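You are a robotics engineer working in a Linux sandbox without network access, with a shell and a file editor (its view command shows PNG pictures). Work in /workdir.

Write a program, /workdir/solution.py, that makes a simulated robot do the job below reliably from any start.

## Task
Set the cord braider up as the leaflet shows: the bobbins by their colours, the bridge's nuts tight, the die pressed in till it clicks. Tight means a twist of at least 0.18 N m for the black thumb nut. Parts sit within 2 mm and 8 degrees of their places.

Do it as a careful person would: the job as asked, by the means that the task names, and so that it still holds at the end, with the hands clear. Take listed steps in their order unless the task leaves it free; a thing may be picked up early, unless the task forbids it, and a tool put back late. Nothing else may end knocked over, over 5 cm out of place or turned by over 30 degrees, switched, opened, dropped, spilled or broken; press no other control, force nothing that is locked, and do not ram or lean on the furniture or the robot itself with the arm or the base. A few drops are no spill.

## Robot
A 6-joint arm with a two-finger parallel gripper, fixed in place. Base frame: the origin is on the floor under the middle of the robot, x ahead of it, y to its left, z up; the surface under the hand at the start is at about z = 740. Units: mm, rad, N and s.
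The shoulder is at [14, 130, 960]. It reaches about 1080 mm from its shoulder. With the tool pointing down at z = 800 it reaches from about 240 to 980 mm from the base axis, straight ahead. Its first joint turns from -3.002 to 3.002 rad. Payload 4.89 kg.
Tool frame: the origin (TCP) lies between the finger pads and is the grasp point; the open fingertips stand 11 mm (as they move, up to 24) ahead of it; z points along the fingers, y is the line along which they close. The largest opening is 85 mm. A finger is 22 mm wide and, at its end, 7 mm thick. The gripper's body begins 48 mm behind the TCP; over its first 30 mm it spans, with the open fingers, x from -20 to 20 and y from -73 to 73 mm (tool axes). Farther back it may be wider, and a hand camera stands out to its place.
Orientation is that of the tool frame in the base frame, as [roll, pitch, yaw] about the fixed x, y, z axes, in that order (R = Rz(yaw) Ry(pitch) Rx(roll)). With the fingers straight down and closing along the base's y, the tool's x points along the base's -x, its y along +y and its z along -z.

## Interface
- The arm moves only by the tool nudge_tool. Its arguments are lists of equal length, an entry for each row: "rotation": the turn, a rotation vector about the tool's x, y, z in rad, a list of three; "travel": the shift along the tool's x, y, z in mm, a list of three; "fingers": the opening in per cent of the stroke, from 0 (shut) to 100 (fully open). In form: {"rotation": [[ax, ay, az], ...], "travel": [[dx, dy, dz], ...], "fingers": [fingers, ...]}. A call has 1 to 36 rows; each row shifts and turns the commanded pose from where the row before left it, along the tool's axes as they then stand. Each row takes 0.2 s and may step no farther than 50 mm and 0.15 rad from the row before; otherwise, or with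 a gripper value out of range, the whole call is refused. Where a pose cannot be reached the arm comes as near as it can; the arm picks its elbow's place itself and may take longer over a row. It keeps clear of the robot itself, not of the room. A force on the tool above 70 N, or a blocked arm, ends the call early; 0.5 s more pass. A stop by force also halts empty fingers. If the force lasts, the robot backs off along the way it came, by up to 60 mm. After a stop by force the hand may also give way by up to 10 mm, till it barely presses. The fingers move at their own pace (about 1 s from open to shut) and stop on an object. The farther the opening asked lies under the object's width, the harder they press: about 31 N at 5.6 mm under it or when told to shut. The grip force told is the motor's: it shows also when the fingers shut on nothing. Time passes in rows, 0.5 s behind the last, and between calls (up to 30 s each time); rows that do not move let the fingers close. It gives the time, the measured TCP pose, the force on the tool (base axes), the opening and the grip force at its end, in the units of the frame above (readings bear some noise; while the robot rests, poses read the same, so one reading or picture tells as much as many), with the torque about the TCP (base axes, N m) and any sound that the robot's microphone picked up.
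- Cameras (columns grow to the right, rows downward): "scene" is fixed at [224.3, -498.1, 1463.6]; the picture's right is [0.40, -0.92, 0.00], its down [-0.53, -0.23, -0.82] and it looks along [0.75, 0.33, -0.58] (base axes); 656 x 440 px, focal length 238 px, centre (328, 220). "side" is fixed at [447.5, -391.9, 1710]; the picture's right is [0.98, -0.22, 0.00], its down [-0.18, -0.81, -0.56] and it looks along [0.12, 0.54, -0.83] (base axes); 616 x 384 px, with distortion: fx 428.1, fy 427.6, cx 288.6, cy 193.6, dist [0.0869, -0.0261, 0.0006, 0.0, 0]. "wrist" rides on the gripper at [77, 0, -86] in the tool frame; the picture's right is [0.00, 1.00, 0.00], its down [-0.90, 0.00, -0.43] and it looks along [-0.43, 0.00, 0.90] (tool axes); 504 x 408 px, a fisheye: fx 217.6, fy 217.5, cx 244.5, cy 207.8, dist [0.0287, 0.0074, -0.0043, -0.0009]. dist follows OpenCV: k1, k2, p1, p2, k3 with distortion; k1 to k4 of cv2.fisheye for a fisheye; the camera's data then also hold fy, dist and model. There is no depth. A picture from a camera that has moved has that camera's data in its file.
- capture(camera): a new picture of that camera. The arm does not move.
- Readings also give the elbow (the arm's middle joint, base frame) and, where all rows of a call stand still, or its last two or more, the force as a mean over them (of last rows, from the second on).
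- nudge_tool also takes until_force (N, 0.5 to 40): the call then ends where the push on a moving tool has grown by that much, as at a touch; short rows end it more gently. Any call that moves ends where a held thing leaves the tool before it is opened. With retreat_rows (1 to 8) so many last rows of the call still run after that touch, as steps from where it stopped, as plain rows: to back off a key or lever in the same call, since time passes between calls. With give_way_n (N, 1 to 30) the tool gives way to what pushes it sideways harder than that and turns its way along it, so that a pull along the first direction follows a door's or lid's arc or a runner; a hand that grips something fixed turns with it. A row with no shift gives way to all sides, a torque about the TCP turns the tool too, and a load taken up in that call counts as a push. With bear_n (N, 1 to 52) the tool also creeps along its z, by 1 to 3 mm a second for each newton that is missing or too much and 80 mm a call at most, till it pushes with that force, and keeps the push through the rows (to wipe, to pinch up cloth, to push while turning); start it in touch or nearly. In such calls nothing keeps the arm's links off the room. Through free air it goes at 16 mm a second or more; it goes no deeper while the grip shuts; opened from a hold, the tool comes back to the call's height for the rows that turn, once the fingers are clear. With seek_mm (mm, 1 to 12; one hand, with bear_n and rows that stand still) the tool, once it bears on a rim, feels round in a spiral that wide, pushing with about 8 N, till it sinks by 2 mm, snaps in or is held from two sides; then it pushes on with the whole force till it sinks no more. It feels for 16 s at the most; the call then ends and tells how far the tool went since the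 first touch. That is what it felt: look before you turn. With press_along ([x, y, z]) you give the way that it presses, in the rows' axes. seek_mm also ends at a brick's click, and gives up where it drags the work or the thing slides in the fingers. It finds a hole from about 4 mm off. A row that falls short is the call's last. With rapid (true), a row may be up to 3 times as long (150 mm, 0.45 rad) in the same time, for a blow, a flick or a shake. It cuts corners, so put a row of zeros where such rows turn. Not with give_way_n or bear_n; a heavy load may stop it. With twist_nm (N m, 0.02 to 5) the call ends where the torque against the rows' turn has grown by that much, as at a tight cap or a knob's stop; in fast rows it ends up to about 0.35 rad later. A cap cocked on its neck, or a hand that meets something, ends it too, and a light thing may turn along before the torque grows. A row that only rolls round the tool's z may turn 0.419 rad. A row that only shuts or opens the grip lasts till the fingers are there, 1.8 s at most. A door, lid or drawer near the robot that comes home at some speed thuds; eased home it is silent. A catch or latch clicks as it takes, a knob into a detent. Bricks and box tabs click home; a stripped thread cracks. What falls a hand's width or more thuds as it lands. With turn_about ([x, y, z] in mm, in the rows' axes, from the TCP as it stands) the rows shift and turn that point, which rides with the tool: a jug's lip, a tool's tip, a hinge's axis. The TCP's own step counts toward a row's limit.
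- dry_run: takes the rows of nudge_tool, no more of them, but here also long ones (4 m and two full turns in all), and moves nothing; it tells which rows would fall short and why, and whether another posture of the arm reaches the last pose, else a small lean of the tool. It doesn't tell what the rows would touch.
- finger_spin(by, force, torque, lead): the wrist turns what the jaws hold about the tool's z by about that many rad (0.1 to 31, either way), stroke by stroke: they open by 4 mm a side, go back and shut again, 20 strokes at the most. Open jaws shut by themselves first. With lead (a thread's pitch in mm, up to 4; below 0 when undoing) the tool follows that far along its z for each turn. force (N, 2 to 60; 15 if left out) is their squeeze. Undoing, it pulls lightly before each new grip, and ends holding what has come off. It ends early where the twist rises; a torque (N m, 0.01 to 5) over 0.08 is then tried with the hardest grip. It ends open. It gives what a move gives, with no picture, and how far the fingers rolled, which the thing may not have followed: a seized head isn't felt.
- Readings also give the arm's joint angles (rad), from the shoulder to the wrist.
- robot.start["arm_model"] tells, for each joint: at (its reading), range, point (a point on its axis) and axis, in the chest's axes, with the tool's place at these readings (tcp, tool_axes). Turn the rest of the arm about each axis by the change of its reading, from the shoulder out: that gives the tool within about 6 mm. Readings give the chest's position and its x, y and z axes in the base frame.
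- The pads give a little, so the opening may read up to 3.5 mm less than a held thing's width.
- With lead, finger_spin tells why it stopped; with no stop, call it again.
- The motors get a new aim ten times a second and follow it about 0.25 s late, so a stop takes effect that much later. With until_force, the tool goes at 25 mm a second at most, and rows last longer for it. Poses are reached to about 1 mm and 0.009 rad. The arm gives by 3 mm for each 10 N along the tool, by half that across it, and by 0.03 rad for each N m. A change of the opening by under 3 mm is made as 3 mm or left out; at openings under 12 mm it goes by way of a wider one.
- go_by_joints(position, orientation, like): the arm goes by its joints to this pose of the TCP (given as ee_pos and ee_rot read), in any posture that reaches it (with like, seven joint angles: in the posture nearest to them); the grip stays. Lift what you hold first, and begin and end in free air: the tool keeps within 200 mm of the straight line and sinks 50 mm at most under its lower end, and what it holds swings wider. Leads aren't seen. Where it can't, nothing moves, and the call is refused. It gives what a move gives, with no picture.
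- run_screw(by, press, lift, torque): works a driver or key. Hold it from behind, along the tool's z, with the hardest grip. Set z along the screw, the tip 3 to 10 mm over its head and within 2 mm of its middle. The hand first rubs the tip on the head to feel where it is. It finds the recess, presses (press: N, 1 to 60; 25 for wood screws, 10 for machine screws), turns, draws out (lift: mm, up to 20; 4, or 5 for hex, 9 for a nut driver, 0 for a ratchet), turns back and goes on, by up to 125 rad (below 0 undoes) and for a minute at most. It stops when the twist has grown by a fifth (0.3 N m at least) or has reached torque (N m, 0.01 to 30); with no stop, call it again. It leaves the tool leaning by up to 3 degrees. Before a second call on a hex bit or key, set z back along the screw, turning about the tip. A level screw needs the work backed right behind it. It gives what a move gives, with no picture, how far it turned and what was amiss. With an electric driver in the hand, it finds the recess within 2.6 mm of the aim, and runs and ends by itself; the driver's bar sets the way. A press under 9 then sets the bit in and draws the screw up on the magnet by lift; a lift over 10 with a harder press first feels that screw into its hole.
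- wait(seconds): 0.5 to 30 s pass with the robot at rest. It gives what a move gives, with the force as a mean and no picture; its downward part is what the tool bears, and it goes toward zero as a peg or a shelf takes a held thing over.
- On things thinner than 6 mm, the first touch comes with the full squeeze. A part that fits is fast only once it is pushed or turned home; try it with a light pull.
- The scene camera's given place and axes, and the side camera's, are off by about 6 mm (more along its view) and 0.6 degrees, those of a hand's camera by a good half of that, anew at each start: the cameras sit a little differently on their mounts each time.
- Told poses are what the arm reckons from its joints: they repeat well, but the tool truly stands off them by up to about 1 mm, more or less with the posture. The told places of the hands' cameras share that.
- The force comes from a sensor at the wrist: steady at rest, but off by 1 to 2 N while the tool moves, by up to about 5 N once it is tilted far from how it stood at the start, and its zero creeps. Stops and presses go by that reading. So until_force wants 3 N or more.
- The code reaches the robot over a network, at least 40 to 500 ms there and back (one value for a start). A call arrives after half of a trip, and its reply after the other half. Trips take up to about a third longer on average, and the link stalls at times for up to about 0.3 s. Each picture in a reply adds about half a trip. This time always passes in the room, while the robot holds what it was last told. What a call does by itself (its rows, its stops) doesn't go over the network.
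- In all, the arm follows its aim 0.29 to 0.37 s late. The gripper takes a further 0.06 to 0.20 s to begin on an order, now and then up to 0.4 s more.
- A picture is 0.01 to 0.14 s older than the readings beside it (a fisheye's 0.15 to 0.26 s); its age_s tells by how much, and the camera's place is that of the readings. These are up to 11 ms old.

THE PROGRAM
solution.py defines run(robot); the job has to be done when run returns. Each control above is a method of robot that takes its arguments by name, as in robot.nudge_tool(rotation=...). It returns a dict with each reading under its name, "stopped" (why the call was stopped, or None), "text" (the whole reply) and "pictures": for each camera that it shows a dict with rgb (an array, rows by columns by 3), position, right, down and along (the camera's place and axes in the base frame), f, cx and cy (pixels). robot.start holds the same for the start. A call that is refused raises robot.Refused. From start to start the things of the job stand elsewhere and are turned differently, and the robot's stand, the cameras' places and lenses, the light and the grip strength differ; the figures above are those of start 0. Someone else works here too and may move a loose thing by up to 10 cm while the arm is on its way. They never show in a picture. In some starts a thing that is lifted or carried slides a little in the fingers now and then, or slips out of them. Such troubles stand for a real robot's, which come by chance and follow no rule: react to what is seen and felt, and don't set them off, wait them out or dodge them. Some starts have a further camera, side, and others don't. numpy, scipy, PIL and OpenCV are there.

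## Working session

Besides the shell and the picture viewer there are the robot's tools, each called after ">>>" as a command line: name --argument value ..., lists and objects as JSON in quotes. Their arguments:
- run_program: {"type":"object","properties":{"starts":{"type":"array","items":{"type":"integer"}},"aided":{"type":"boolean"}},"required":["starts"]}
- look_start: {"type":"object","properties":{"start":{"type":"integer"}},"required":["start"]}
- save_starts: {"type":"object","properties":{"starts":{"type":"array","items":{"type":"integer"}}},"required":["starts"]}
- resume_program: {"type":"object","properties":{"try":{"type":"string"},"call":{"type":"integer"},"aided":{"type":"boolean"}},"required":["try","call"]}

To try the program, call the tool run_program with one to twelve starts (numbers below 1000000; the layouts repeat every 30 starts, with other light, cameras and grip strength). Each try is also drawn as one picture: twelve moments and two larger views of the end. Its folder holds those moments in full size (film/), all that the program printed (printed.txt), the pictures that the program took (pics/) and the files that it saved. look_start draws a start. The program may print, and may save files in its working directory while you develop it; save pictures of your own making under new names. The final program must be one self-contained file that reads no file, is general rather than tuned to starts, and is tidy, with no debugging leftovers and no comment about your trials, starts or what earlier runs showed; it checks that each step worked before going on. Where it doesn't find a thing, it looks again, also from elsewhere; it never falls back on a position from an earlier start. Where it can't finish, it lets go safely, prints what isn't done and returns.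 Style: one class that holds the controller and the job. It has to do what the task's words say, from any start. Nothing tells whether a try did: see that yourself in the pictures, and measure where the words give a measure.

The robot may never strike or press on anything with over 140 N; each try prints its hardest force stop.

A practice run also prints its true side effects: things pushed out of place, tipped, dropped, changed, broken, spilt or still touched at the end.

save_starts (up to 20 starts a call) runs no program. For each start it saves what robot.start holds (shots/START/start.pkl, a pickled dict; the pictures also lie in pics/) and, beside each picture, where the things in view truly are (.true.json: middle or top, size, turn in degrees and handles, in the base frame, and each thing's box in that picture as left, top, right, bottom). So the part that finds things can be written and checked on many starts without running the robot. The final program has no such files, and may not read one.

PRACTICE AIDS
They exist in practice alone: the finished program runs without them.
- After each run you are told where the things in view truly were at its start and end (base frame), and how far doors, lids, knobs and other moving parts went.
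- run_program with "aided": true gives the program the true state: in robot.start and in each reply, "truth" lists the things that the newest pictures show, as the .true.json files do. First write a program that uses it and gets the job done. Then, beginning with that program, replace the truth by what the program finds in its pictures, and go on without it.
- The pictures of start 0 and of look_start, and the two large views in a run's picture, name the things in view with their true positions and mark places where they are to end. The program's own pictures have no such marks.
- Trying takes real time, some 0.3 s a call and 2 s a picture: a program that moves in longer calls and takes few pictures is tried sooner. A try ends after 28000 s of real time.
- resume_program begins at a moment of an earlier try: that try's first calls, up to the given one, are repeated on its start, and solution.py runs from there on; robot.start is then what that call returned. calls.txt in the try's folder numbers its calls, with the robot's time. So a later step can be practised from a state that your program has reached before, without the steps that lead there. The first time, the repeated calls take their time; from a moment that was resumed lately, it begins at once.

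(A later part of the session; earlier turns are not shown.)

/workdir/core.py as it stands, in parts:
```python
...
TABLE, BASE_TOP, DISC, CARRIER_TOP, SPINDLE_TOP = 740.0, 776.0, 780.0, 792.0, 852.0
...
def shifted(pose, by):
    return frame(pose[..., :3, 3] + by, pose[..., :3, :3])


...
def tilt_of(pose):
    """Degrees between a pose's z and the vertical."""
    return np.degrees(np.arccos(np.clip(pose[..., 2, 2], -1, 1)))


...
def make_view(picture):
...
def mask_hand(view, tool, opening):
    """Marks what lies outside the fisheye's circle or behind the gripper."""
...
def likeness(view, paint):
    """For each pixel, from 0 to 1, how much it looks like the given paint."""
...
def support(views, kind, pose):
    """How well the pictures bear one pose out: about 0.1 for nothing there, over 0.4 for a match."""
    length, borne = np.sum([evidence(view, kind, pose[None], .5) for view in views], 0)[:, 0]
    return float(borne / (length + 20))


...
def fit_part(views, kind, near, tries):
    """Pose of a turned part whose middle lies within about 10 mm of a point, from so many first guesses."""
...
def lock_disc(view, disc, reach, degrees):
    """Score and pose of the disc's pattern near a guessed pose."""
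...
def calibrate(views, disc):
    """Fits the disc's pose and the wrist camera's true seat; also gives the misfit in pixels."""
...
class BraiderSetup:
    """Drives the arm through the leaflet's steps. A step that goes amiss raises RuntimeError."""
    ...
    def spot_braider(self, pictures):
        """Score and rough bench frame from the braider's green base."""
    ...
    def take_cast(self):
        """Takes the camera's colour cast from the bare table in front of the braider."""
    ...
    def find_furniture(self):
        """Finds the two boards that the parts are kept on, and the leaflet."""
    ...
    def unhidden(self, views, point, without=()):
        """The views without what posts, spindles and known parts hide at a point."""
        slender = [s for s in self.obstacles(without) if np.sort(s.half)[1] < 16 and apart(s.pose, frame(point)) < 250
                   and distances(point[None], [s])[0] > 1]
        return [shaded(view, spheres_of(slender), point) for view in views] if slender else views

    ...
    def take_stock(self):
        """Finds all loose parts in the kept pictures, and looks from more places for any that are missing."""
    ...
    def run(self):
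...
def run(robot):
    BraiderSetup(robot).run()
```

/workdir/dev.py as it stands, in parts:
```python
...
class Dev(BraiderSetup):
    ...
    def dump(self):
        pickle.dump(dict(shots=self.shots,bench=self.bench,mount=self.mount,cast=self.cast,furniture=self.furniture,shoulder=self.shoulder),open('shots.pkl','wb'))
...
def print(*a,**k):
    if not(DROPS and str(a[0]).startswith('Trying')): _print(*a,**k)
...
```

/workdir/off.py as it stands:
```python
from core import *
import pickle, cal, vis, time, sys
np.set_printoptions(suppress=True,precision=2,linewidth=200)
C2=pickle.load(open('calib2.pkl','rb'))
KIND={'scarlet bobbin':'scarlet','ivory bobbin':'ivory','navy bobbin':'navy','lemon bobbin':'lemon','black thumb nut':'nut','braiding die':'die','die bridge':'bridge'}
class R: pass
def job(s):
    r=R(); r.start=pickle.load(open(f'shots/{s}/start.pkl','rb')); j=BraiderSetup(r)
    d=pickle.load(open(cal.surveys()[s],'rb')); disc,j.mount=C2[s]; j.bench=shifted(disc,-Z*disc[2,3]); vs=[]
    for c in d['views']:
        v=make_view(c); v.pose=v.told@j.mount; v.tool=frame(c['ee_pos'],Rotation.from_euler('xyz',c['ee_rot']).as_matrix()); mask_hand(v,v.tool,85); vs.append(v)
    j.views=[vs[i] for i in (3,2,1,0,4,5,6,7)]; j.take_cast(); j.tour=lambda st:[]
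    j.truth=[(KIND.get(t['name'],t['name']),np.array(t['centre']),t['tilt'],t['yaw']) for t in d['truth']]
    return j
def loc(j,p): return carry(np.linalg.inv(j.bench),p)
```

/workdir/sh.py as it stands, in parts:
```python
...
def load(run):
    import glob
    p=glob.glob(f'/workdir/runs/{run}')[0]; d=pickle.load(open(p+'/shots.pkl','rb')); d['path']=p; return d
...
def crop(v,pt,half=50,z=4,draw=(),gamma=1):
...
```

```bash
cd /workdir && ls runs | tail -14 && ls runs/049_start186 && cat runs/049_start186/printed.txt && ls runs/049_start186/pics | head -8 && ls runs/049_start186/pics | wc -l && cat t11.py | head -60 && cat t40.py | head -60
```

```text
047_start174
048_start168
049_start180
049_start181
049_start182
049_start183
049_start184
049_start185
049_start186
049_start187
049_start188
049_start189
049_start190
049_start191
calls.txt
film
film.png
pics
printed.txt
solution.py
Trying again: the hand met something over the lemon part
Trying again: the die part is not where it was
Trying again: the die part is not where it was
Trying again: the hand has no room at the die part
Trying again: the die part is not where it was
The braider is set up.
000_scene.json
000_scene.png
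000_side.json
000_side.png
000_wrist.json
000_wrist.png
004_wrist.json
004_wrist.png
356
from sh import *
import off
def mk(run,n):
    d=load(run); s=shot(d,n); r=off.R(); r.start=pickle.load(open(f'shots/{int(run.split("start")[1])%30}/start.pkl','rb')); j=BraiderSetup(r)
    j.bench,j.mount,j.cast,j.furniture,j.shoulder=d['bench'],d['mount'],d['cast'],d['furniture'],d['shoulder']
    j.loose=[Record(kind=k,pose=p,checked=True,match=1) for k,p in s['loose']]; j.seated=[Record(kind=k,pose=p) for k,p in s['seated']]; j.tool=j.aim=s['tool']
    return d,s,j
if __name__=='__main__':
  for n,pos in ((110,(1040.7,364.7,803.2)),(165,(1028.7,356.5,815.8)),(192,(1028.7,358.5,844.3)),(218,(1031.9,359.9,830.6)),(245,(1028.1,352.1,834.7)),(272,(1041.9,378.1,822.3)),(300,None)):
    d,s,j=mk('020_start28',n)
    for p in (s['tool'][:3,3],pos):
        if p is None: continue
        t=frame(p,s['tool'][:3,:3]); a=posture(t[None],j.shoulder); sol=j.obstacles()
        g=np.array([[gaps(a.centres[:,i:i+1],a.radii[i:i+1],[q],200)[0] for q in sol] for i in range(len(a.radii))])
        i,k=np.unravel_index(g.argmin(),g.shape)
        print(n,'spare',a.spare,'min',g.min().round(1),'sphere',i,carry(np.linalg.inv(j.bench),a.centres[0,i]),'solid',k,j.on_bench(sol[k].pose), 'end',carry(np.linalg.inv(j.bench),a.centres[0,8]),'elbow',carry(np.linalg.inv(j.bench),a.centres[0,-1]))
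from t11 import *
d,s,j=mk('047_start168',292)
ss=[q for q in d['shots'] if 282<q['n']<=292]; print([(q['n'],q['tag']) for q in ss])
part=[p for p in j.loose if p.kind=='die'][0]; mid=part.pose[:3,3]
vs=[view(d,q) for q in ss]; t=truth(ss[-1],'die',mid); print(t)
un=j.unhidden(vs,mid,[part])
pose=fit_part(un,'die',mid,16); print(pose[:3,3]-t['centre'],tilt_of(pose),support(un,'die',pose),[support([v],'die',pose) for v in un],support(un,'die',part.pose))
ims=[np.hstack([crop(v,mid,35,6) for v in vs]),np.hstack([crop(v,mid,35,6,[('die',pose,(0,255,0))]) for v in vs]),np.hstack([crop(Record(**dict(vars(v),rgb=np.dstack([likeness(v,'die')*255,u.clear*100,u.clear*0]))),mid,35,6) for v,u in zip(vs,un)])]
cv2.imwrite('o.png',np.vstack(ims)[...,::-1])
```

```bash
cd /workdir && sed -n 1,480p a_head.py
```

```text
"""Sets the cord braider up as its leaflet shows: bobbins, bridge, thumb nuts, die.

Lengths are in mm and poses are 4 x 4 matrices in the robot's base frame. The bench frame has its
origin on the floor under the braider's middle, x toward the leaflet and y to the left.
"""
import contextlib
import functools
import itertools
import math
from types import SimpleNamespace as Record

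import cv2
import numpy as np
from scipy.optimize import least_squares
from scipy.spatial.transform import Rotation

X, Y, Z = np.eye(3)
DOWN = np.diag([-1.0, 1.0, -1.0])

# The braider and its bench.
TABLE, BASE_TOP, DISC, CARRIER_TOP, SPINDLE_TOP = 740.0, 776.0, 780.0, 792.0, 852.0
SHOULDER, BRIDGE_TOP, STUD_TOP, POST_Y, SPINDLE_RING = 890.0, 898.0, 912.0, 120.0, 74.0
WALL_Y, NEIGHBOUR_Y, FRONT_X, BRIDGE_REST = 374.0, -350.0, -430.0, 762.0
LEAFLET_LEAN = math.radians(62)
COLOURS = ('scarlet', 'ivory', 'navy', 'lemon')
RESTING_TILTS = dict({colour: (0, 90) for colour in COLOURS}, nut=(0, 40, 90), die=(0, 50, 90))

# Hue as (log red/green, log green/blue) against the grey table, and how far it may stray.
HUES = dict(scarlet=(1.35, -.05, .55, .25), ivory=(.055, .095, .06, .06), navy=(-.08, -.48, .2, .25),
            lemon=(.14, 1.3, .2, .55), bridge=(1.05, .48, .35, .25), wood=(.18, .32, .1, .13),
            green=(-.22, .06, .12, .1), nut=(0, 0, .12, .14), die=(.03, .04, .06, .08),
            paper=(.04, .07, .06, .07))


# ---------------------------------------------------------------- geometry

def turn(vector):
    """Rotation matrices of rotation vectors."""
    vector = np.asarray(vector, float)
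    return Rotation.from_rotvec(vector.reshape(-1, 3)).as_matrix().reshape(vector.shape + (3,))


def frame(position=(0, 0, 0), axes=np.eye(3)):
    """Poses from positions and rotation matrices; both may be stacks."""
    position, axes = np.asarray(position, float), np.asarray(axes, float)
    pose = np.zeros(np.broadcast_shapes(position.shape[:-1], axes.shape[:-2]) + (4, 4))
    pose[..., :3, :3], pose[..., :3, 3], pose[..., 3, 3] = axes, position, 1
    return pose


def shifted(pose, by):
    return frame(pose[..., :3, 3] + by, pose[..., :3, :3])


def carry(pose, points):
    """Points given in a pose's frame, in the outer frame."""
    return np.asarray(points, float) @ np.swapaxes(pose[..., :3, :3], -1, -2) + (
        pose[:3, 3] if pose.ndim == 2 else pose[..., None, :3, 3])


def unit(vector):
    return vector / (np.linalg.norm(vector, axis=-1, keepdims=True) + 1e-9)


def lean_of(axis):
    """The rotation vector that leans the vertical over to the given axis."""
    return unit(np.cross(Z, axis) + 1e-7 * X) * np.arccos(np.clip(axis[..., 2:], -1, 1))


def tilt_of(pose):
    """Degrees between a pose's z and the vertical."""
    return np.degrees(np.arccos(np.clip(pose[..., 2, 2], -1, 1)))


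def lattice(*ranges):
    """All combinations of the given values, one in each row."""
    return np.stack(np.meshgrid(*ranges, indexing='ij'), -1).reshape(-1, len(ranges)).astype(float)


def apart(a, b):
    return float(np.linalg.norm(a[:3, 3] - b[:3, 3]))


# ---------------------------------------------------------------- shapes
# An edge sample holds: point, tangent times length, the normals of its two faces, outward direction.

def circle(radius, z, face, count, hole=False, x=0.0):
    angle = np.arange(count) * 2 * math.pi / count
    radial = np.c_[np.cos(angle), np.sin(angle), 0 * angle]
    flat = np.tile(face * Z, (count, 1))
    step = np.cross(Z, radial) * 2 * math.pi * radius / count
    sides = (flat, -radial) if hole else (radial, radial + flat)
    return np.stack([radial * radius + [x, 0, z], step, flat, *sides], 1)


def box_edges(size, spacing):
    half, rows = np.array(size) / 2, []
    for along, a, b in ((X, Y, Z), (Y, Z, X), (Z, X, Y)):
        length = 2 * half @ along
        count = math.ceil(length / spacing) + 2 if length > 10 else 0
        for i, j, k in itertools.product(range(count), (-1, 1), (-1, 1)):
            point = along * length * ((i + .5) / count - .5) + (j * a + k * b) * half
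            rows.append([point, along * length / count, j * a, k * b, j * a + k * b])
    return np.array(rows)


def turned_shape(steps, bore, rim):
    """A turned part of cylinders (radius, low end, high end), the one it is held by first."""
    low, high = min(s[1] for s in steps), max(s[2] for s in steps)
    edges = [circle(rim, high, 1, 24), circle(rim, steps[0][1], -1, 24),
             circle(bore, high, 1, 10, True), circle(bore, low, -1, 10, True)]
    edges += [circle(r, a, -1, 14) for r, a, _ in steps[1:]]
    walls = [(r, a + (b - a) * (i + .5) / n, (b - a) / n, side) for r, a, b in steps
             for n in [2 + int((b - a) / 8)] for i in range(n) for side in (-1, 1)]
    return Record(edges=np.concatenate(edges), walls=np.array(walls), steps=steps, radius=rim,
                  bore=bore, low=low, high=high)


def flat_shape(size, spacing, holes=()):
    edges = [box_edges(size, spacing)]
    edges += [circle(r, face * size[2] / 2, face, 12, True, x) for x, r in holes for face in (1, -1)]
    return Record(edges=np.concatenate(edges), walls=None, size=size, low=-size[2] / 2, high=size[2] / 2)


BOBBIN = turned_shape([(14, -28, 28)], 4.5, 15)
SHAPES = dict(
    {colour: BOBBIN for colour in COLOURS},
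    nut=turned_shape([(13, -2, 7), (7, -7, -2)], 3.5, 13),
    die=turned_shape([(11, -3, 9), (6, -9, -3)], 2.5, 11),
    bridge=flat_shape((264, 24, 8), 12, [(-POST_Y, 3.8), (0, 6), (POST_Y, 3.8)]),
    bobbin_board=flat_shape((255, 116, 8), 20),
    bridge_board=flat_shape((280, 100, 8), 20),
    leaflet=flat_shape((300, 420, .5), 20),
    plan=flat_shape((69, 84, .1), 8, [(0, 32)]))
PAINT = dict(bobbin_board='wood', bridge_board='wood', leaflet='paper', plan='green')


def reach_down(kind, poses):
    """How far a part's lowest point lies under its middle."""
    shape, up = SHAPES[kind], poses[..., 2, 2]
    if shape.walls is None:
        return abs(poses[..., 2, :3]) @ shape.size / 2
    side = np.sqrt(np.maximum(1 - up ** 2, 0))
    steps = [(shape.radius, *shape.steps[0][1:])] + shape.steps[1:]
    return np.max([r * side - z * up for r, *ends in steps for z in ends], 0)


def fingertip(opening):
    """How far the fingertips stand ahead of the TCP."""
    return 24 - 13.5 * (max(opening - 15, 0) / 70) ** 2


def hand_boxes(opening):
    """The gripper as boxes (lowest corner, highest corner) in the tool frame."""
    tip, pad = fingertip(opening), opening / 2
    links = 66 + 8 * (opening / 85) ** 3
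    half = np.array([[(-11, pad, tip - 38), (11, pad + 7, tip)],
                     [(-11, pad + 7, tip - 38), (11, pad + 13, tip - 6)],
                     [(-14, pad, tip - 60), (14, pad + 31, tip - 38)],
                     [(-20, 0, -105), (20, links, tip - 58)]])
    return np.concatenate([half, np.sort(half * [1, -1, 1], 1)])


# ---------------------------------------------------------------- pictures

def lens(view, rays):
    """Pixels of rays given in the camera's axes."""
    x, y, z = np.moveaxis(rays, -1, 0)
    r = np.sqrt(x * x + y * y) + 1e-6
    k = view.dist
    if view.fisheye:
        t = np.arctan2(r, z)
        t2 = np.minimum(t * t, 2.5)
        gain = t * (1 + t2 * (k[0] + t2 * (k[1] + t2 * (k[2] + t2 * k[3])))) / r
    else:
        z = np.maximum(z, .2 * r)
        t2 = np.minimum((r / z) ** 2, 1.2)
        gain = (1 + t2 * (k[0] + t2 * k[1])) / z
    return np.stack([view.cx + view.f * gain * x, view.cy + view.fy * gain * y], -1).astype(np.float32)


def project(view, points):
    return lens(view, (points - view.pose[:3, 3]) @ view.pose[:3, :3])


def sample(image, pixels):
    """The image's values at pixels of shape (rows, columns, 2); zero outside it."""
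    return cv2.remap(image, pixels, None, cv2.INTER_LINEAR)


def make_view(picture):
    pose = frame(picture['position'], np.c_[picture['right'], picture['down'], picture['along']])
    rgb = np.asarray(picture['rgb'], np.float32)
    return Record(rgb=rgb, told=pose, pose=pose, f=picture['f'], fy=picture.get('fy', picture['f']),
                  cx=picture['cx'], cy=picture['cy'], fisheye=picture.get('model') == 'fisheye',
                  dist=[float(k) for k in picture.get('dist', [0] * 4)],
                  clear=np.ones(rgb.shape[:2], np.float32), layers={})


def mask_hand(view, tool, opening):
    """Marks what lies outside the fisheye's circle or behind the gripper."""
    lit = cv2.morphologyEx((view.rgb.max(2) > 12).astype(np.uint8), cv2.MORPH_OPEN, np.ones((3, 3)))
    clear = np.zeros_like(lit)
    cv2.fillConvexPoly(clear, cv2.convexHull(cv2.findNonZero(lit)), 1)
    clear = cv2.erode(clear, np.ones((13, 13)), borderValue=0)
    for low, high in hand_boxes(opening):
        corners = lattice(*np.linspace(low - .7, high + .7, 4).T)
        outline = cv2.convexHull(project(view, carry(tool, corners)).round().astype(np.int32))
        cv2.fillConvexPoly(clear, outline, 0)
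    view.clear = clear.astype(np.float32)


def shaded(view, spheres, point=None):
    """A view without what the spheres (x, y, z, r) cover; with a point, only those in front of it count."""
    eye, clear = view.pose[:3, 3], view.clear.copy()
    ranges = np.linalg.norm(spheres[:, :3] - eye, axis=1)
    front = ranges < (np.inf if point is None else np.linalg.norm(point - eye))
    for pixel, radius in zip(project(view, spheres[front, :3]), spheres[front, 3] * view.f / ranges[front]):
        cv2.circle(clear, (int(pixel[0] * 4), int(pixel[1] * 4)), int(radius * 4.4 + 4), 0, -1, shift=2)
    balance(view)
    return Record(**dict(vars(view), clear=clear))


def balance(view):
    """The picture in units of the table's grey, and its brightness against the surroundings."""
    if 'grey' not in view.layers:
        logs = np.log(view.rgb[(view.clear > 0) & (view.rgb.min(2) > 45)][::7] + 4)
        hues = logs - logs.mean(1, keepdims=True)
        cast = np.median(hues, 0) if getattr(view, 'cast', None) is None else view.cast
        for width in (.08, .04, .03):
            plain = np.abs(hues - cast).max(1) < width
            cast = np.median(hues[plain], 0) if plain.any() else cast
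        level = np.median(logs[plain].mean(1)) if plain.any() else logs.mean()
        grey = ((view.rgb + 4) / np.exp(cast + level)).astype(np.float32)
        light = np.where(view.clear > 0, grey[..., :2].mean(2), 1)
        around = cv2.medianBlur(np.clip(light[::2, ::2] * 100, 1, 255).astype(np.uint8), 41)
        view.layers['grey'] = grey
        view.layers['light'] = np.log(light * 100 / cv2.resize(around, light.shape[::-1]))
    return view.layers['grey'], view.layers['light']


def likeness(view, paint):
    """For each pixel, from 0 to 1, how much it looks like the given paint."""
    if view.layers.get('paint') != paint:
        grey, light = balance(view)
        logs = np.log(cv2.GaussianBlur(grey, (0, 0), .8))
        rg, gb, rg_width, gb_width = HUES[paint]
        off = (((logs[..., 0] - logs[..., 1] - rg) / rg_width) ** 2
               + ((logs[..., 1] - logs[..., 2] - gb) / gb_width) ** 2)
        like = 1 / (1 + off ** 2)
        if paint == 'nut':
            like *= np.clip((-light - .2) / .3, 0, 1)
        if paint == 'die':
            like *= np.clip((light + .02) / .2, 0, 1)
        view.layers.update(paint=paint, like=like.astype(np.float32))
    return view.layers['like']


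def blurred(view, paint, pixels):
    """The balanced picture and its likeness to a paint, smoothed for edges so many pixels wide."""
    if view.layers.get('blur') != (paint, pixels):
        stack = np.dstack([balance(view)[0], likeness(view, paint)])
        view.layers.update(blur=(paint, pixels), stack=cv2.GaussianBlur(stack, (0, 0), .55 * pixels))
    return view.layers['stack']


def outline(shape, eye):
    """Edge points seen from eyes (in the shape's frame): sight lines, normals, lengths, silhouette flags."""
    edges = np.broadcast_to(shape.edges, (len(eye),) + shape.edges.shape)
    if shape.walls is not None:
        radius, z, length, side = shape.walls.T
        spread = np.arccos(np.minimum(radius / (np.hypot(eye[:, :1], eye[:, 1:2]) + 1e-6), 1))
        angle = np.arctan2(eye[:, 1:2], eye[:, :1]) + side * spread
        radial = np.stack([np.cos(angle), np.sin(angle), 0 * angle], -1)
        toward = np.broadcast_to(eye[:, None], radial.shape)
        walls = [radial * radius[:, None] + np.outer(z, Z), 0 * radial + np.outer(length, Z),
                 toward, -toward, radial]
        edges = np.concatenate([edges, np.stack(walls, 2)], 1)
    point, step, face_a, face_b, outward = np.moveaxis(edges.astype(np.float32), 2, 0)
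    sight = unit(point - eye[:, None].astype(np.float32))
    a, b = np.einsum('nki,nki->nk', sight, face_a) < 0, np.einsum('nki,nki->nk', sight, face_b) < 0
    seen = a | b
    if shape.walls is not None:
        under = shape.steps[0][1] - point[..., 2]
        hit = point[..., :2] + sight[..., :2] * (under / np.minimum(sight[..., 2], -1e-3))[..., None]
        seen &= ~((under > .1) & (np.hypot(hit[..., 0], hit[..., 1]) < shape.radius))
    normal = np.cross(step, sight)
    length = np.linalg.norm(normal, axis=-1)
    normal *= (np.sign(np.einsum('nki,nki->nk', normal, outward)) / (length + 1e-6))[..., None]
    hole = np.einsum('nki,nki->nk', face_a, face_b) > .9
    return sight, normal, length * seen, (a != b) | hole


def evidence(view, kind, poses, width):
    """For each pose, the outline's length in view and how much of it the picture bears out."""
    axes = poses[:, :3, :3]
    eye = np.einsum('nji,nj->ni', axes, view.pose[:3, 3] - poses[:, :3, 3])
    sight, normal, length, silhouette = outline(SHAPES[kind], eye)
    pixels = max(1, round(width * view.f / np.linalg.norm(eye[0])))
    stack = blurred(view, PAINT.get(kind, kind), pixels)
    to_camera = (np.swapaxes(axes, 1, 2) @ view.pose[:3, :3]).astype(np.float32)
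    sight, normal = sight @ to_camera, normal @ to_camera * (pixels / view.f)
    inner, outer = lens(view, sight - normal), lens(view, sight + normal)
    length = length * sample(view.clear, inner) * sample(view.clear, outer)
    inner, outer = sample(stack, inner), sample(stack, outer)
    contrast = np.linalg.norm(inner[..., :3] - outer[..., :3], axis=-1)
    edge = contrast / (contrast + .2)
    paint = np.where(silhouette, inner[..., 3] - outer[..., 3], (inner[..., 3] + outer[..., 3] - 2) / 4)
    return length.sum(1), (length * (edge + .5 * paint)).sum(1)


def merit(views, kind, poses, width):
    total = 0
    for view in views:
        length, borne = evidence(view, kind, poses, width)
        total = total + borne - .58 * length
    return total


def support(views, kind, pose):
    """How well the pictures bear one pose out: about 0.1 for nothing there, over 0.4 for a match."""
    length, borne = np.sum([evidence(view, kind, pose[None], .5) for view in views], 0)[:, 0]
    return float(borne / (length + 20))


def freedom(shifts=(), turns=()):
    """The ways in which a fit may move a pose; each vector's length is the first spread."""
    return np.array([np.r_[s, 0, 0, 0] for s in shifts] + [np.r_[0, 0, 0, t] for t in turns], float)


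def refine(views, kind, pose, ways, widths=(3, 1.5, .5)):
    """Moves a pose along the given ways till its outline fits the pictures; gives it with its merit."""
    random = np.random.default_rng(0)
    mean, spread = np.zeros(len(ways)), np.eye(len(ways))

    def poses_at(amounts):
        twist = amounts @ ways
        return frame(pose[:3, 3] + twist[:, :3], turn(twist[:, 3:]) @ pose[:3, :3])

    for width in widths:
        for _ in range(4):
            amounts = random.multivariate_normal(mean, spread, 20 * len(ways))
            amounts[0] = mean
            best = amounts[np.argsort(-merit(views, kind, poses_at(amounts), width))[:3 * len(ways)]]
            spread = .35 * spread + .65 * (best - mean).T @ (best - mean) / len(best)
            mean = best.mean(0)
    poses = poses_at(mean[None])
    return poses[0], float(merit(views, kind, poses, widths[-1])[0])


def paint_map(views, paint, points):
    """The mean likeness to a paint at points (rows, columns, 3) over the views that show them well."""
    total, count = 0, .3
    for view in views:
        pixels, rays = project(view, points), points - view.pose[:3, 3]
        weight = sample(view.clear, pixels) * np.minimum(-unit(rays)[..., 2] / .8, 1) ** 4
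        total = total + weight * sample(cv2.GaussianBlur(likeness(view, paint), (0, 0), 1), pixels)
        count = count + weight
    return (total / count).astype(np.float32)


def blobs(views, kind, points):
    """How much a turned part's paint stands out from its surroundings at points 4 mm apart."""
    paint, size = paint_map(views, kind, points), 2.2 if kind in COLOURS else 1.3
    return cv2.GaussianBlur(paint, (0, 0), size) - .8 * cv2.GaussianBlur(paint, (0, 0), 3 * size)


def find_rectangle(image, pitch, size, hole=0.0):
    """Score, place (mm from the map's first cell) and turn of a rectangle in a map of rows along x."""
    cells = np.arange(-int(math.hypot(*size) / 2 / pitch) - 8, int(math.hypot(*size) / 2 / pitch) + 9) * pitch
    x, y = np.meshgrid(cells, cells, indexing='ij')
    best = (-1.0, None, None)
    for angle in np.radians(np.arange(0, 180, 4)):
        beyond = np.maximum(abs(x * math.cos(angle) + y * math.sin(angle)) - size[0] / 2,
                            abs(y * math.cos(angle) - x * math.sin(angle)) - size[1] / 2)
        inside = (beyond < 0) & (np.hypot(x, y) >= hole)
        outside = (beyond > 8) & (beyond < 30) | (np.hypot(x, y) < hole - 10)
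        scores = cv2.filter2D(image, -1, (inside / inside.sum() - outside / outside.sum()).astype(np.float32),
                              borderType=cv2.BORDER_CONSTANT)
        cell = np.unravel_index(scores.argmax(), scores.shape)
        if scores[cell] > best[0]:
            best = float(scores[cell]), np.array(cell) * pitch, angle
    return best


def best_views(views, point, count):
    """The nearest views that show a point and its surroundings."""
    around = point + lattice((-12, 12), (-12, 12), (0,))[None]
    ranks = []
    for view in views:
        ray = point - view.pose[:3, 3]
        shown = sample(view.clear, project(view, around)).mean()
        ranks.append(np.linalg.norm(ray) * (2 + unit(ray)[2]) / max(shown, .01) if shown > .4 else np.inf)
    return [views[i] for i in np.argsort(ranks)[:count] if ranks[i] < np.inf]


def axis_choices(kind):
    """Leans that cover all ways in which a turned part can lie."""
    leans = [np.zeros(3)]
    for tilt in np.radians(np.arange(22.5, 91 if kind in COLOURS else 181, 22.5)):
        count = max(1, round(14 * math.sin(tilt)))
        leans += [tilt * turn(Z * 2 * math.pi * i / count) @ X for i in range(count)]
    return turn(leans)


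def faces_met(shape, eye, rays):
    """Which face of a turned part each ray meets, as weights: each step's end and wall, then the bore."""
    nearest = np.full(rays.shape[:2], np.inf)
    weights = np.zeros(rays.shape[:2] + (4 * len(shape.steps) + 1,), np.float32)
    square, half = (rays[..., :2] ** 2).sum(-1) + 1e-9, rays[..., :2] @ eye[:2]
    for index, (radius, *ends) in enumerate(shape.steps):
        low, high = np.sort((np.reshape(ends, (2, 1, 1)) - eye[2]) / (rays[..., 2] + 1e-9), 0)
        root = np.sqrt(np.maximum(half ** 2 - square * (eye[:2] @ eye[:2] - radius ** 2), 0))
        enter = np.maximum(low, (-half - root) / square)
        hit = (enter < np.minimum(high, (root - half) / square)) & (enter < nearest)
        x, y, _ = (eye + rays[hit] * enter[hit, None]).T
        wall, bore = enter[hit] > low[hit], np.hypot(x, y) < shape.bore
        nearest[hit], weights[hit] = enter[hit], 0
        weights[hit, 4 * index:4 * index + 4] = np.c_[~wall & ~bore, wall, wall * x / radius, wall * y / radius]
        weights[hit, -1] = bore
    return weights, np.isfinite(nearest)


def shading_misfit(view, kind, pose):
    """How much of the light and shade within a turned part's outline its faces leave unexplained."""
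    eye, steps = view.pose[:3, 3], np.arange(-20, 20.1, .5)
    facing = frame(pose[:3, 3], turn(lean_of(unit(eye - pose[:3, 3]))))
    points = carry(facing, lattice(steps, steps, [0])).reshape(len(steps), -1, 3)
    pixels, blur = project(view, points), 1.9 * apart(view.pose, pose) / view.f
    weights, hit = faces_met(SHAPES[kind], carry(np.linalg.inv(pose), eye), (points - eye) @ pose[:3, :3])
    inside = cv2.GaussianBlur(hit * sample(view.clear, pixels), (0, 0), blur) > .98
    if not inside.any():
        return 0.0
    light = sample(view.rgb, pixels).mean(-1)[inside]
    terms = np.c_[cv2.GaussianBlur(weights, (0, 0), blur)[inside], np.argwhere(inside) / len(steps) - .5]
    return float(((light - terms @ np.linalg.lstsq(terms, light, rcond=.01)[0]) ** 2).sum() / (light.mean() + 4) ** 2)


def fit_part(views, kind, near, tries):
    """Pose of a turned part whose middle lies within about 10 mm of a point, from so many first guesses."""
    size = 5.0 if kind in COLOURS else 3.0
    for _ in range(2):
        poses = frame(near + size * lattice((-1, 0, 1), (-1, 0, 1), (-1, 0, 1)), axis_choices(kind)[:, None])
        poses[..., 2, 3] = np.maximum(poses[..., 2, 3], TABLE + reach_down(kind, poses))
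        merits = np.array([merit(views, kind, row, .8 * size) for row in poses])
        seeds = poses[np.arange(len(poses)), merits.argmax(1)]
        ranked = seeds[np.argsort(-merits.max(1))]
        near = ranked[:8, :3, 3].mean(0)
    upright, score = refine(views, kind, seeds[0], freedom(.6 * size * np.eye(3)))
    fits, tried = [(upright, score + .02 * sum(evidence(view, kind, upright[None], .5)[0][0] for view in views))], []
    for seed in ranked:
        if len(tried) < tries and all(seed[:3, 2] @ axis < .8 for axis in tried):
            tried.append(seed[:3, 2])
            fits.append(refine(views, kind, seed, freedom(.5 * size * np.eye(3), .17 * seed[:3, :2].T)))
    poses = np.array([pose for pose, _ in fits])
    sunk = np.maximum(TABLE + reach_down(kind, poses) - poses[:, 2, 3], 0)
    best = np.argmax([score - 30 * max(depth - 3, 0) - sum(shading_misfit(view, kind, pose) for view in views
                                                           if kind not in COLOURS)
                      for (pose, score), depth in zip(fits, sunk)])
    return shifted(poses[best], Z * sunk[best])


def fit_bridge(views, points):
    """Pose of the bridge from points that look like its paint."""
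    random, size = np.random.default_rng(0), SHAPES['bridge'].size
    starts, ends = points[random.integers(len(points), size=(2, 200))]
    rays = points - starts[:, None]
    near = np.linalg.norm(np.cross(rays, unit(ends - starts + .1)[:, None]), axis=-1) < 15
    points = points[near[near.sum(1).argmax()]]
    along = np.linalg.svd(points - points.mean(0), full_matrices=False)[2][0]
    across = unit(np.cross(Z, along))
    pose = frame(points.mean(0), np.c_[along, across, np.cross(along, across)])
    slides, rises, rolls = lattice(np.arange(-60, 61, 6), (-6, -3, 0, 3), np.radians(np.arange(-60, 91, 30))).T
    seeds = pose @ frame(np.outer(slides, X) + np.outer(rises, Z), turn(np.outer(rolls, X)))
    seed = seeds[merit(views, 'bridge', seeds, size[2] / 2).argmax()]
    x, y, z = seed[:3, :3].T
    ways = freedom([3 * x, 2 * y, 2 * z], [.15 * x, .02 * y, .02 * z])
    pose = refine(views, 'bridge', seed, ways, (3, 2, 1, .5))[0]
    rest = min(BRIDGE_REST, TABLE + size[2] / 2, key=lambda height: abs(height - pose[2, 3]))
    level = frame(np.r_[pose[:2, 3], rest], turn(Z * math.atan2(pose[1, 0], pose[0, 0])))
```

```bash
cd /workdir && cat runs/049_start186/pics/004_wrist.json; echo; ls runs/049_start186/pics | grep png | tr '\n' ' '; echo; sed -n 325,470p runs/049_start186/calls.txt | cut -c1-110 | grep -v "wait\|capture" | head -120; cat sh.py; sed -n 480,560p a_head.py
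```

```text
{"position": [584.8, 221.4, 1090.2], "right": [-0.0007, 1.0, 0.0006], "down": [0.9035, 0.0004, 0.4286], "along": [0.4286, 0.0008, -0.9035], "f": 217.6, "cx": 244.5, "cy": 207.8, "fy": 217.5, "dist": [0.0287, 0.0074, -0.0043, -0.0009], "model": "fisheye", "age_s": 0.201}
000_scene.png 000_side.png 000_wrist.png 004_wrist.png 007_wrist.png 011_wrist.png 014_wrist.png 018_wrist.png 022_wrist.png 025_wrist.png 029_wrist.png 035_wrist.png 045_wrist.png 054_wrist.png 058_wrist.png 067_wrist.png 075_wrist.png 079_wrist.png 089_wrist.png 096_wrist.png 100_wrist.png 109_wrist.png 116_wrist.png 120_wrist.png 129_wrist.png 136_wrist.png 140_wrist.png 144_wrist.png 147_wrist.png 152_wrist.png 160_wrist.png 169_wrist.png 172_wrist.png 180_wrist.png 183_wrist.png 186_wrist.png 190_wrist.png 193_wrist.png 196_wrist.png 201_wrist.png 209_wrist.png 216_wrist.png 219_wrist.png 227_wrist.png 234_wrist.png 238_wrist.png 241_wrist.png 244_wrist.png 249_wrist.png 264_wrist.png 268_wrist.png 271_wrist.png 274_wrist.png 279_wrist.png 286_wrist.png 295_wrist.png 298_wrist.png 301_wrist.png 306_wrist.png 313_wrist.png 331_wrist.png 334_wrist.png 337_wrist.png 342_wrist.png 350_wrist.png 367_wrist.png 370_wrist.png 373_wrist.png 376_wrist.png 379_wrist.png 382_wrist.png 385_wrist.png 389_wrist.png 392_wrist.png 395_wrist.png 398_wrist.png 401_wrist.png 404_wrist.png 407_wrist.png 410_wrist.png 414_wrist.png 417_wrist.png 420_wrist.png 424_wrist.png 428_wrist.png 431_wrist.png 434_wrist.png 437_wrist.png 440_wrist.png 444_wrist.png 447_wrist.png 450_wrist.png 453_wrist.png 456_wrist.png 459_wrist.png 462_wrist.png 465_wrist.png 468_wrist.png 472_wrist.png 490_wrist.png 498_wrist.png 519_wrist.png 526_wrist.png 534_wrist.png 547_wrist.png 550_wrist.png 553_wrist.png 556_wrist.png 560_wrist.png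 563_wrist.png 566_wrist.png 569_wrist.png 572_wrist.png 575_wrist.png 578_wrist.png 581_wrist.png 584_wrist.png 587_wrist.png 590_wrist.png 594_wrist.png 597_wrist.png 600_wrist.png 603_wrist.png 606_wrist.png 609_wrist.png 612_wrist.png 615_wrist.png 618_wrist.png 621_wrist.png 624_wrist.png 627_wrist.png 631_wrist.png 644_wrist.png 648_wrist.png 651_wrist.png 654_wrist.png 658_wrist.png 665_wrist.png 683_wrist.png 686_wrist.png 689_wrist.png 693_wrist.png 701_wrist.png 718_wrist.png 721_wrist.png 724_wrist.png 727_wrist.png 730_wrist.png 733_wrist.png 736_wrist.png 739_wrist.png 742_wrist.png 745_wrist.png 748_wrist.png 751_wrist.png 754_wrist.png 757_wrist.png 760_wrist.png 763_wrist.png 766_wrist.png 769_wrist.png 773_wrist.png 781_wrist.png 789_wrist.png 792_wrist.png 795_wrist.png 799_wrist.png 806_wrist.png 814_wrist.png 817_wrist.png 820_wrist.png 824_wrist.png 832_wrist.png 839_wrist.png 843_wrist.png 846_wrist.png 849_wrist.png 852_wrist.png 
325 968.6 s nudge_tool
328 977.8 s nudge_tool
331 983.6 s nudge_tool
334 987.3 s nudge_tool
337 991.0 s nudge_tool
340 995.2 s nudge_tool
343 999.6 s nudge_tool
346 1006.8 s nudge_tool
349 1012.0 s nudge_tool
352 1025.1 s nudge_tool
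355 1029.4 s nudge_tool
358 1033.4 s nudge_tool
361 1037.5 s nudge_tool
364 1050.3 s nudge_tool
367 1056.7 s nudge_tool
370 1064.7 s nudge_tool
373 1069.7 s nudge_tool
374 1075.0 s nudge_tool
377 1078.6 s nudge_tool
378 1083.7 s nudge_tool
381 1088.8 s nudge_tool
384 1092.5 s nudge_tool
387 1096.2 s nudge_tool
390 1100.5 s nudge_tool
393 1104.8 s nudge_tool
396 1110.9 s nudge_tool
399 1116.0 s nudge_tool
402 1128.1 s nudge_tool
405 1132.4 s nudge_tool
408 1136.5 s nudge_tool
411 1140.6 s nudge_tool
414 1153.1 s nudge_tool
417 1159.4 s nudge_tool
420 1169.1 s nudge_tool
423 1180.5 s nudge_tool
424 1182.4 s nudge_tool
425 1183.5 s nudge_tool
426 1185.3 s nudge_tool
427 1256.3 s finger_spin
428 1258.1 s nudge_tool
429 1259.2 s nudge_tool
430 1322.8 s finger_spin
431 1324.0 s nudge_tool
432 1325.1 s nudge_tool
433 1372.5 s finger_spin
434 1374.0 s nudge_tool
435 1375.3 s nudge_tool
436 1382.3 s nudge_tool
439 1385.0 s nudge_tool
440 1386.1 s nudge_tool
441 1388.4 s nudge_tool
442 1390.1 s nudge_tool
443 1393.0 s nudge_tool
446 1397.2 s nudge_tool
447 1399.5 s nudge_tool
448 1400.9 s nudge_tool
449 1402.3 s nudge_tool
450 1415.4 s nudge_tool
451 1416.5 s nudge_tool
452 1418.3 s nudge_tool
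453 1489.7 s finger_spin
454 1490.8 s nudge_tool
455 1491.9 s nudge_tool
456 1556.6 s finger_spin
457 1557.7 s nudge_tool
458 1558.8 s nudge_tool
459 1606.3 s finger_spin
460 1607.8 s nudge_tool
461 1609.1 s nudge_tool
462 1612.3 s nudge_tool
465 1615.2 s nudge_tool
466 1616.3 s nudge_tool
467 1618.4 s nudge_tool
468 1620.1 s nudge_tool
469 1623.0 s nudge_tool
from core import *
import pickle, vis, sys
np.set_printoptions(suppress=True,precision=2,linewidth=200)
KIND={'scarlet bobbin':'scarlet','ivory bobbin':'ivory','navy bobbin':'navy','lemon bobbin':'lemon','black thumb nut':'nut','braiding die':'die','die bridge':'bridge'}
def load(run):
    import glob
    p=glob.glob(f'/workdir/runs/{run}')[0]; d=pickle.load(open(p+'/shots.pkl','rb')); d['path']=p; return d
def view(d,s):
    rgb=s['rgb'] if 'rgb' in s else cv2.imread(f"{d['path']}/s{s['n']}.png")[...,::-1]
    f,fy,cx,cy,dist=s['lens']; v=Record(rgb=rgb.astype(np.float32),told=s['told'],pose=s['told']@d['mount'],f=f,fy=fy,cx=cx,cy=cy,fisheye=True,dist=dist,layers={},tool=s['tool'],cast=d['cast'])
    mask_hand(v,v.tool,s['width']); return v
def shot(d,n): return min(d['shots'],key=lambda s:abs(s['n']-n))
def truth(s,kind,near):
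    c=[t for t in s['truth'] or [] if KIND.get(t['name'])==kind]
    return min(c,key=lambda t:np.linalg.norm(np.array(t['centre'])-near)) if c else None
def crop(v,pt,half=50,z=4,draw=(),gamma=1):
    c=project(v,np.asarray(pt,float)[None])[0]; x,y=int(c[0]),int(c[1]); im=np.pad(v.rgb,((300,300),(300,300),(0,0)))[y-half+300:y+half+300,x-half+300:x+half+300]
    im=(255*(np.clip(im,0,255)/255)**gamma).astype(np.uint8); im=vis.up(im,z)
    for kind,pose,col in draw:
        eye=carry(np.linalg.inv(pose),v.pose[:3,3])[None]; si,no,le,sil=outline(SHAPES[kind],eye); px=lens(v,si[0]@pose[:3,:3].T@v.pose[:3,:3])
        for p,l in zip(px,le[0]):
            if l>0: cv2.circle(im,(int((p[0]-x+half+.5)*z),int((p[1]-y+half+.5)*z)),1,col,-1)
    return im
    level = frame(np.r_[pose[:2, 3], rest], turn(Z * math.atan2(pose[1, 0], pose[0, 0])))
    level = refine(views, 'bridge', level, freedom([2 * X, 2 * Y], [.01 * Z]), (2, 1, .5))[0]
    return level if support(views, 'bridge', level) > support(views, 'bridge', pose) - .08 else pose


def edge_places(image, pixels, normals, reach, is_line=False):
    """Where along each normal the picture steps down, or shows a dark line; and which ones are clear."""
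    steps = np.arange(-reach - 2, reach + 2.01, .25)
    cut = cv2.remap(image, (pixels[:, None] + steps[:, None] * normals[:, None]).astype(np.float32),
                    None, cv2.INTER_CUBIC)
    line = 2 * (np.minimum(cut[:, 2:-14], cut[:, 14:-2]) - cut[:, 8:-8])
    strength = np.where(np.reshape(is_line, (-1, 1)), line, cut[:, 5:-11] - cut[:, 11:-5])
    top = np.clip(strength.argmax(1), 1, strength.shape[1] - 2)
    a, b, c = (strength[np.arange(len(top)), top + i] for i in (-1, 0, 1))
    offset = steps[8:-8][top] + .25 * np.clip((a - c) / (2 * (a - 2 * b + c) - 1e-9), -1, 1)
    return pixels + offset[:, None] * normals, (b > 12) & (b >= a) & (b >= c)


def trace(view, image, marks, pose, reach):
    """Measures marks (points, tangents, darker sides, line flags), given in a pose, in a picture."""
    points, tangents, darker, is_line = marks
    pixels, along, aside = (project(view, carry(pose, points + d)) for d in (0, tangents, darker))
    normals = unit(along - pixels)[:, ::-1] * [-1, 1]
    normals *= np.sign(((aside - pixels) * normals).sum(1))[:, None]
    places, good = edge_places(image, pixels, normals, reach, is_line)
    return points[good], places[good], normals[good]


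def disc_marks():
    """The rim of the braider's disc and the crests of its two wavy tracks."""
    angles = np.radians(np.arange(0, 360, 2.0))
    crests = angles[abs(np.cos(4 * angles)) > .8]

    def points(ahead):
        a, c = angles + ahead, crests + ahead
        radius = np.r_[105 + 0 * a, SPINDLE_RING + 20 * np.cos(4 * c), SPINDLE_RING - 20 * np.cos(4 * c)]
        return radius[:, None] * np.c_[np.cos(np.r_[a, c, c]), np.sin(np.r_[a, c, c]), 0 * radius]

    here = points(0)
    return here, unit(points(1e-3) - here), unit(here), np.arange(len(here)) >= len(angles)


def pad_marks():
    """Three edges of each rubber pad of the open gripper, in the tool frame."""
    lines = [((-11, 42.8, -22), (-11, 42.8, 5), Y), ((-8, 42.8, 10.6), (8, 42.8, 10.6), -Z),
             ((11, 44.35, -22), (11, 44.35, 6), -Y)]
    rows = np.array([[point * side, unit(np.subtract(b, a)) * side, darker * side]
                     for a, b, darker in lines for side in ([1, 1, 1], [1, -1, 1])
                     for point in np.linspace(a, b, 10)])
    return rows[:, 0], rows[:, 1], rows[:, 2], np.zeros(len(rows), bool)


def lock_disc(view, disc, reach, degrees):
    """Score and pose of the disc's pattern near a guessed pose."""
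    pitch = 1.5
    outer, inner = int((115 + reach) / pitch), int(112 / pitch)
    cells = np.arange(-outer, outer + 1) * pitch
    pixels = project(view, carry(disc, lattice(cells, cells, [0]))).reshape(len(cells), -1, 2)
    image = cv2.remap(np.log(view.rgb.mean(2) + 10), pixels, None, cv2.INTER_LINEAR,
                      borderMode=cv2.BORDER_REPLICATE)
    image = np.clip(cv2.GaussianBlur(image, (0, 0), 3) - image, -.15, .3)
    cells = np.arange(-inner, inner + 1) * pitch
    radius, angle = np.hypot(cells[:, None], cells), np.arctan2(cells, cells[:, None])
    best = (-1.0, disc)
    for yaw in np.radians(np.arange(-degrees, degrees + .1, 2)):
        track = abs(abs(radius - SPINDLE_RING) - 20 * abs(np.cos(4 * (angle - yaw)))) < 2
        pattern = cv2.GaussianBlur((.6 * track + .3 * (radius > 105)).astype(np.float32), (0, 0), .8)
        scores = cv2.matchTemplate(image, pattern - cv2.GaussianBlur(pattern, (0, 0), 3), cv2.TM_CCOEFF_NORMED)
        cell = np.unravel_index(scores.argmax(), scores.shape)
        if scores[cell] > best[0]:
            best = float(scores[cell]), disc @ frame(np.r_[np.array(cell) - outer + inner, 0] * pitch, turn(Z * yaw))
    return best


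def calibrate(views, disc):
    """Fits the disc's pose and the wrist camera's true seat; also gives the misfit in pixels."""
    marks, pads = disc_marks(), pad_marks()
    locks = [(view, *lock_disc(view, disc, 18, 2)) for view in views]
    locks = [lock for lock in locks if lock[1] > .55 * max(lock[1] for lock in locks)]
    used = [view for view, _, _ in locks]
    traces = [trace(view, view.rgb[..., 0], marks, pose, 2.5) for view, _, pose in locks]
```

```bash
cd /workdir && cat > fin.py <<'E'
# offline loader for runs of the final build (pics + json only)
from sh import *
import json, glob, off
def pic(run,n):
    p=f'/workdir/runs/{run}/pics/{n:03d}_wrist'; d=json.load(open(p+'.json')); d['rgb']=cv2.imread(p+'.png')[...,::-1]
    u,_,vt=np.linalg.svd(np.c_[d['right'],d['down'],d['along']]); R=u@vt; d['right'],d['down'],d['along']=R.T
    return d
def numbers(run): return sorted(int(f.split('/')[-1].split('_')[0]) for f in glob.glob(f'/workdir/runs/{run}/pics/*_wrist.png'))
class F:
    def __init__(s,run):
        s.run=run; r=off.R(); r.start=pickle.load(open(f'shots/{int(run.split("start")[1])%30}/start.pkl','rb')); s.j=j=BraiderSetup(r)
        s.cam=np.linalg.inv(j.tool)@make_view(r.start['pictures']['wrist']).told
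        ns=numbers(run)[1:]; s.ns=ns
        j.bench=j.spot_braider([pic(run,0)]+[dict(json.load(open(f'runs/{run}/pics/000_scene.json')),rgb=cv2.imread(f'runs/{run}/pics/000_scene.png')[...,::-1])])[1]
        vs=[s.view(n) for n in ns[:8]]
        sc,disc=lock_disc(vs[0],shifted(j.bench,Z*DISC),45,10); j.bench=shifted(disc,-Z*DISC)
        vs=vs[1:4]+vs[:1]+vs[4:]
        disc,mount,mis=calibrate(vs,disc); j.bench,j.mount,j.views=shifted(disc,-Z*disc[2,3]),mount,vs; j.take_cast(); j.find_furniture(); s.mis=mis
    def view(s,n,width=85):
        v=make_view(pic(s.run,n)); t=v.told@np.linalg.inv(s.cam); v.tool,v.pose,v.cast,v.n=t,v.told@s.j.mount,s.j.cast,n; mask_hand(v,t,width); return v
E
cat > t43.py <<'E'
from fin import *
f=F('049_start186'); j=f.j; print(f.mis,j.bench[:3,3])
j.tour=lambda st:[]
j.take_stock()
for p in j.loose: print(p.kind,p.pose[:3,3],round(float(tilt_of(p.pose))),round(p.match,2))
pickle.dump(f.j.loose,open('/tmp/l.pkl','wb'))
E
OMP_NUM_THREADS=1 python t43.py; python - <<'E'
import json
for t in json.load(open('/workdir/shots/6/pics/000_scene.true.json')) if __import__('os').path.exists('/workdir/shots/6/pics/000_scene.true.json') else []: print(t)
E
ls shots/6 shots/6/pics
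```

```text
0.20499809807112268 [718.51 225.36   0.  ]
scarlet [713.3  550.46 768.  ] 0 0.83
scarlet [584.71 345.04 768.  ] 0 0.81
ivory [836.4  385.38 768.  ] 0 0.68
ivory [633.05 555.7  768.36] 0 0.68
navy [810.38 551.15 768.  ] 0 0.88
navy [631.34 384.72 771.11] 40 0.72
lemon [790.32 440.04 775.55] 0 0.82
lemon [702.27 490.23 776.16] 0 0.82
bridge [618.83  37.84 762.  ] 0 0.79
nut [632.76 -46.17 750.28] 43 0.79
nut [562.09 -16.67 752.78] 0 0.73
die [703.56 -62.39 751.4 ] 75 0.65
time_s
things
shots/6:
pics
start.pkl

shots/6/pics:
000_scene.json
000_scene.png
000_scene.true.json
000_side.json
000_side.png
000_side.true.json
000_wrist.json
000_wrist.png
000_wrist.true.json
```

```bash
cd /workdir && cat > t44.py <<'E'
from fin import *
f=F('049_start186'); j=f.j
L=pickle.load(open('/tmp/l.pkl','rb')); die=L[-1]; mid=die.pose[:3,3]
j.loose=[die]
rows=[]
for group in ((367,370,373),(414,417,420)):
    vs=[f.view(n) for n in group]; un=j.unhidden(vs,mid,[die])
    pose=fit_part(un,'die',mid,16); print(group,pose[:3,3],tilt_of(pose),support(un,'die',pose),[round(support([v],'die',pose),2) for v in un])
    rows+=[np.hstack([crop(v,mid,30,4) for v in vs]+[crop(Record(**dict(vars(v),rgb=np.dstack([likeness(v,'die')*255,u.clear*100,u.clear*0]))),mid,30,4,[('die',pose,(0,255,0))]) for v,u in zip(vs,un)])]
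v=f.view(424,33); print(support([v],'die',pose))
for ns in ((376,379,382,385,389,392),(395,398,401,404,407,410),f.ns[:6]):
  vs=[f.view(n) for n in ns]; print([round(support([v],'die',pose),2) for v in vs]); rows.append(np.hstack([crop(v,mid,30,4) for v in vs]))
cv2.imwrite('o.png',np.vstack(rows)[...,::-1])
E
OMP_NUM_THREADS=1 python t44.py; python - <<'E'
import json
for c in ('scene','wrist','side'):
  for t in json.load(open(f'/workdir/shots/6/pics/000_{c}.true.json'))['things']:
    if 'die' in t['name']: print(t)
E
```

```text
(367, 370, 373) [703.09 -60.22 751.02] 89.59756875833722 0.4716614782810211 [0.37, 0.44, 0.49]
(414, 417, 420) [703.19 -60.01 751.04] 89.28024003460284 0.4957024157047272 [0.36, 0.45, 0.57]
0.4783760905265808
[0.0, 0.0, 0.51, 0.55, 0.58, 0.56]
[0.59, 0.0, 0.52, 0.07, 0.51, 0.57]
[0.55, 0.0, 0.0, 0.55, 0.56, 0.55]
{'name': 'die bridge', 'centre': [619.0, 37.0, 762.0], 'size': [264.0, 24.0, 8.0], 'yaw': 5.0, 'tilt': 0, 'foot_top_z': [758.0, 766.0], 'box': [463, 331, 589, 369]}
{'name': 'braiding die', 'centre': [703.0, -60.0, 751.0], 'size': [22.0, 22.0, 18.0], 'yaw': 7.0, 'tilt': 90, 'foot_top_z': [736.0, 766.0], 'box': [569, 394, 585, 407]}
{'name': 'die bridge', 'centre': [619.0, 37.0, 762.0], 'size': [264.0, 24.0, 8.0], 'yaw': 5.0, 'tilt': 0, 'foot_top_z': [758.0, 766.0], 'box': [113, 202, 141, 264]}
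{'name': 'braiding die', 'centre': [703.0, -60.0, 751.0], 'size': [22.0, 22.0, 18.0], 'yaw': 7.0, 'tilt': 90, 'foot_top_z': [736.0, 766.0], 'box': [110, 263, 119, 271]}
{'name': 'die bridge', 'centre': [619.0, 37.0, 762.0], 'size': [264.0, 24.0, 8.0], 'yaw': 5.0, 'tilt': 0, 'foot_top_z': [758.0, 766.0], 'box': [285, 251, 392, 320]}
{'name': 'braiding die', 'centre': [703.0, -60.0, 751.0], 'size': [22.0, 22.0, 18.0], 'yaw': 7.0, 'tilt': 90, 'foot_top_z': [736.0, 766.0], 'box': [393, 305, 404, 316]}
```

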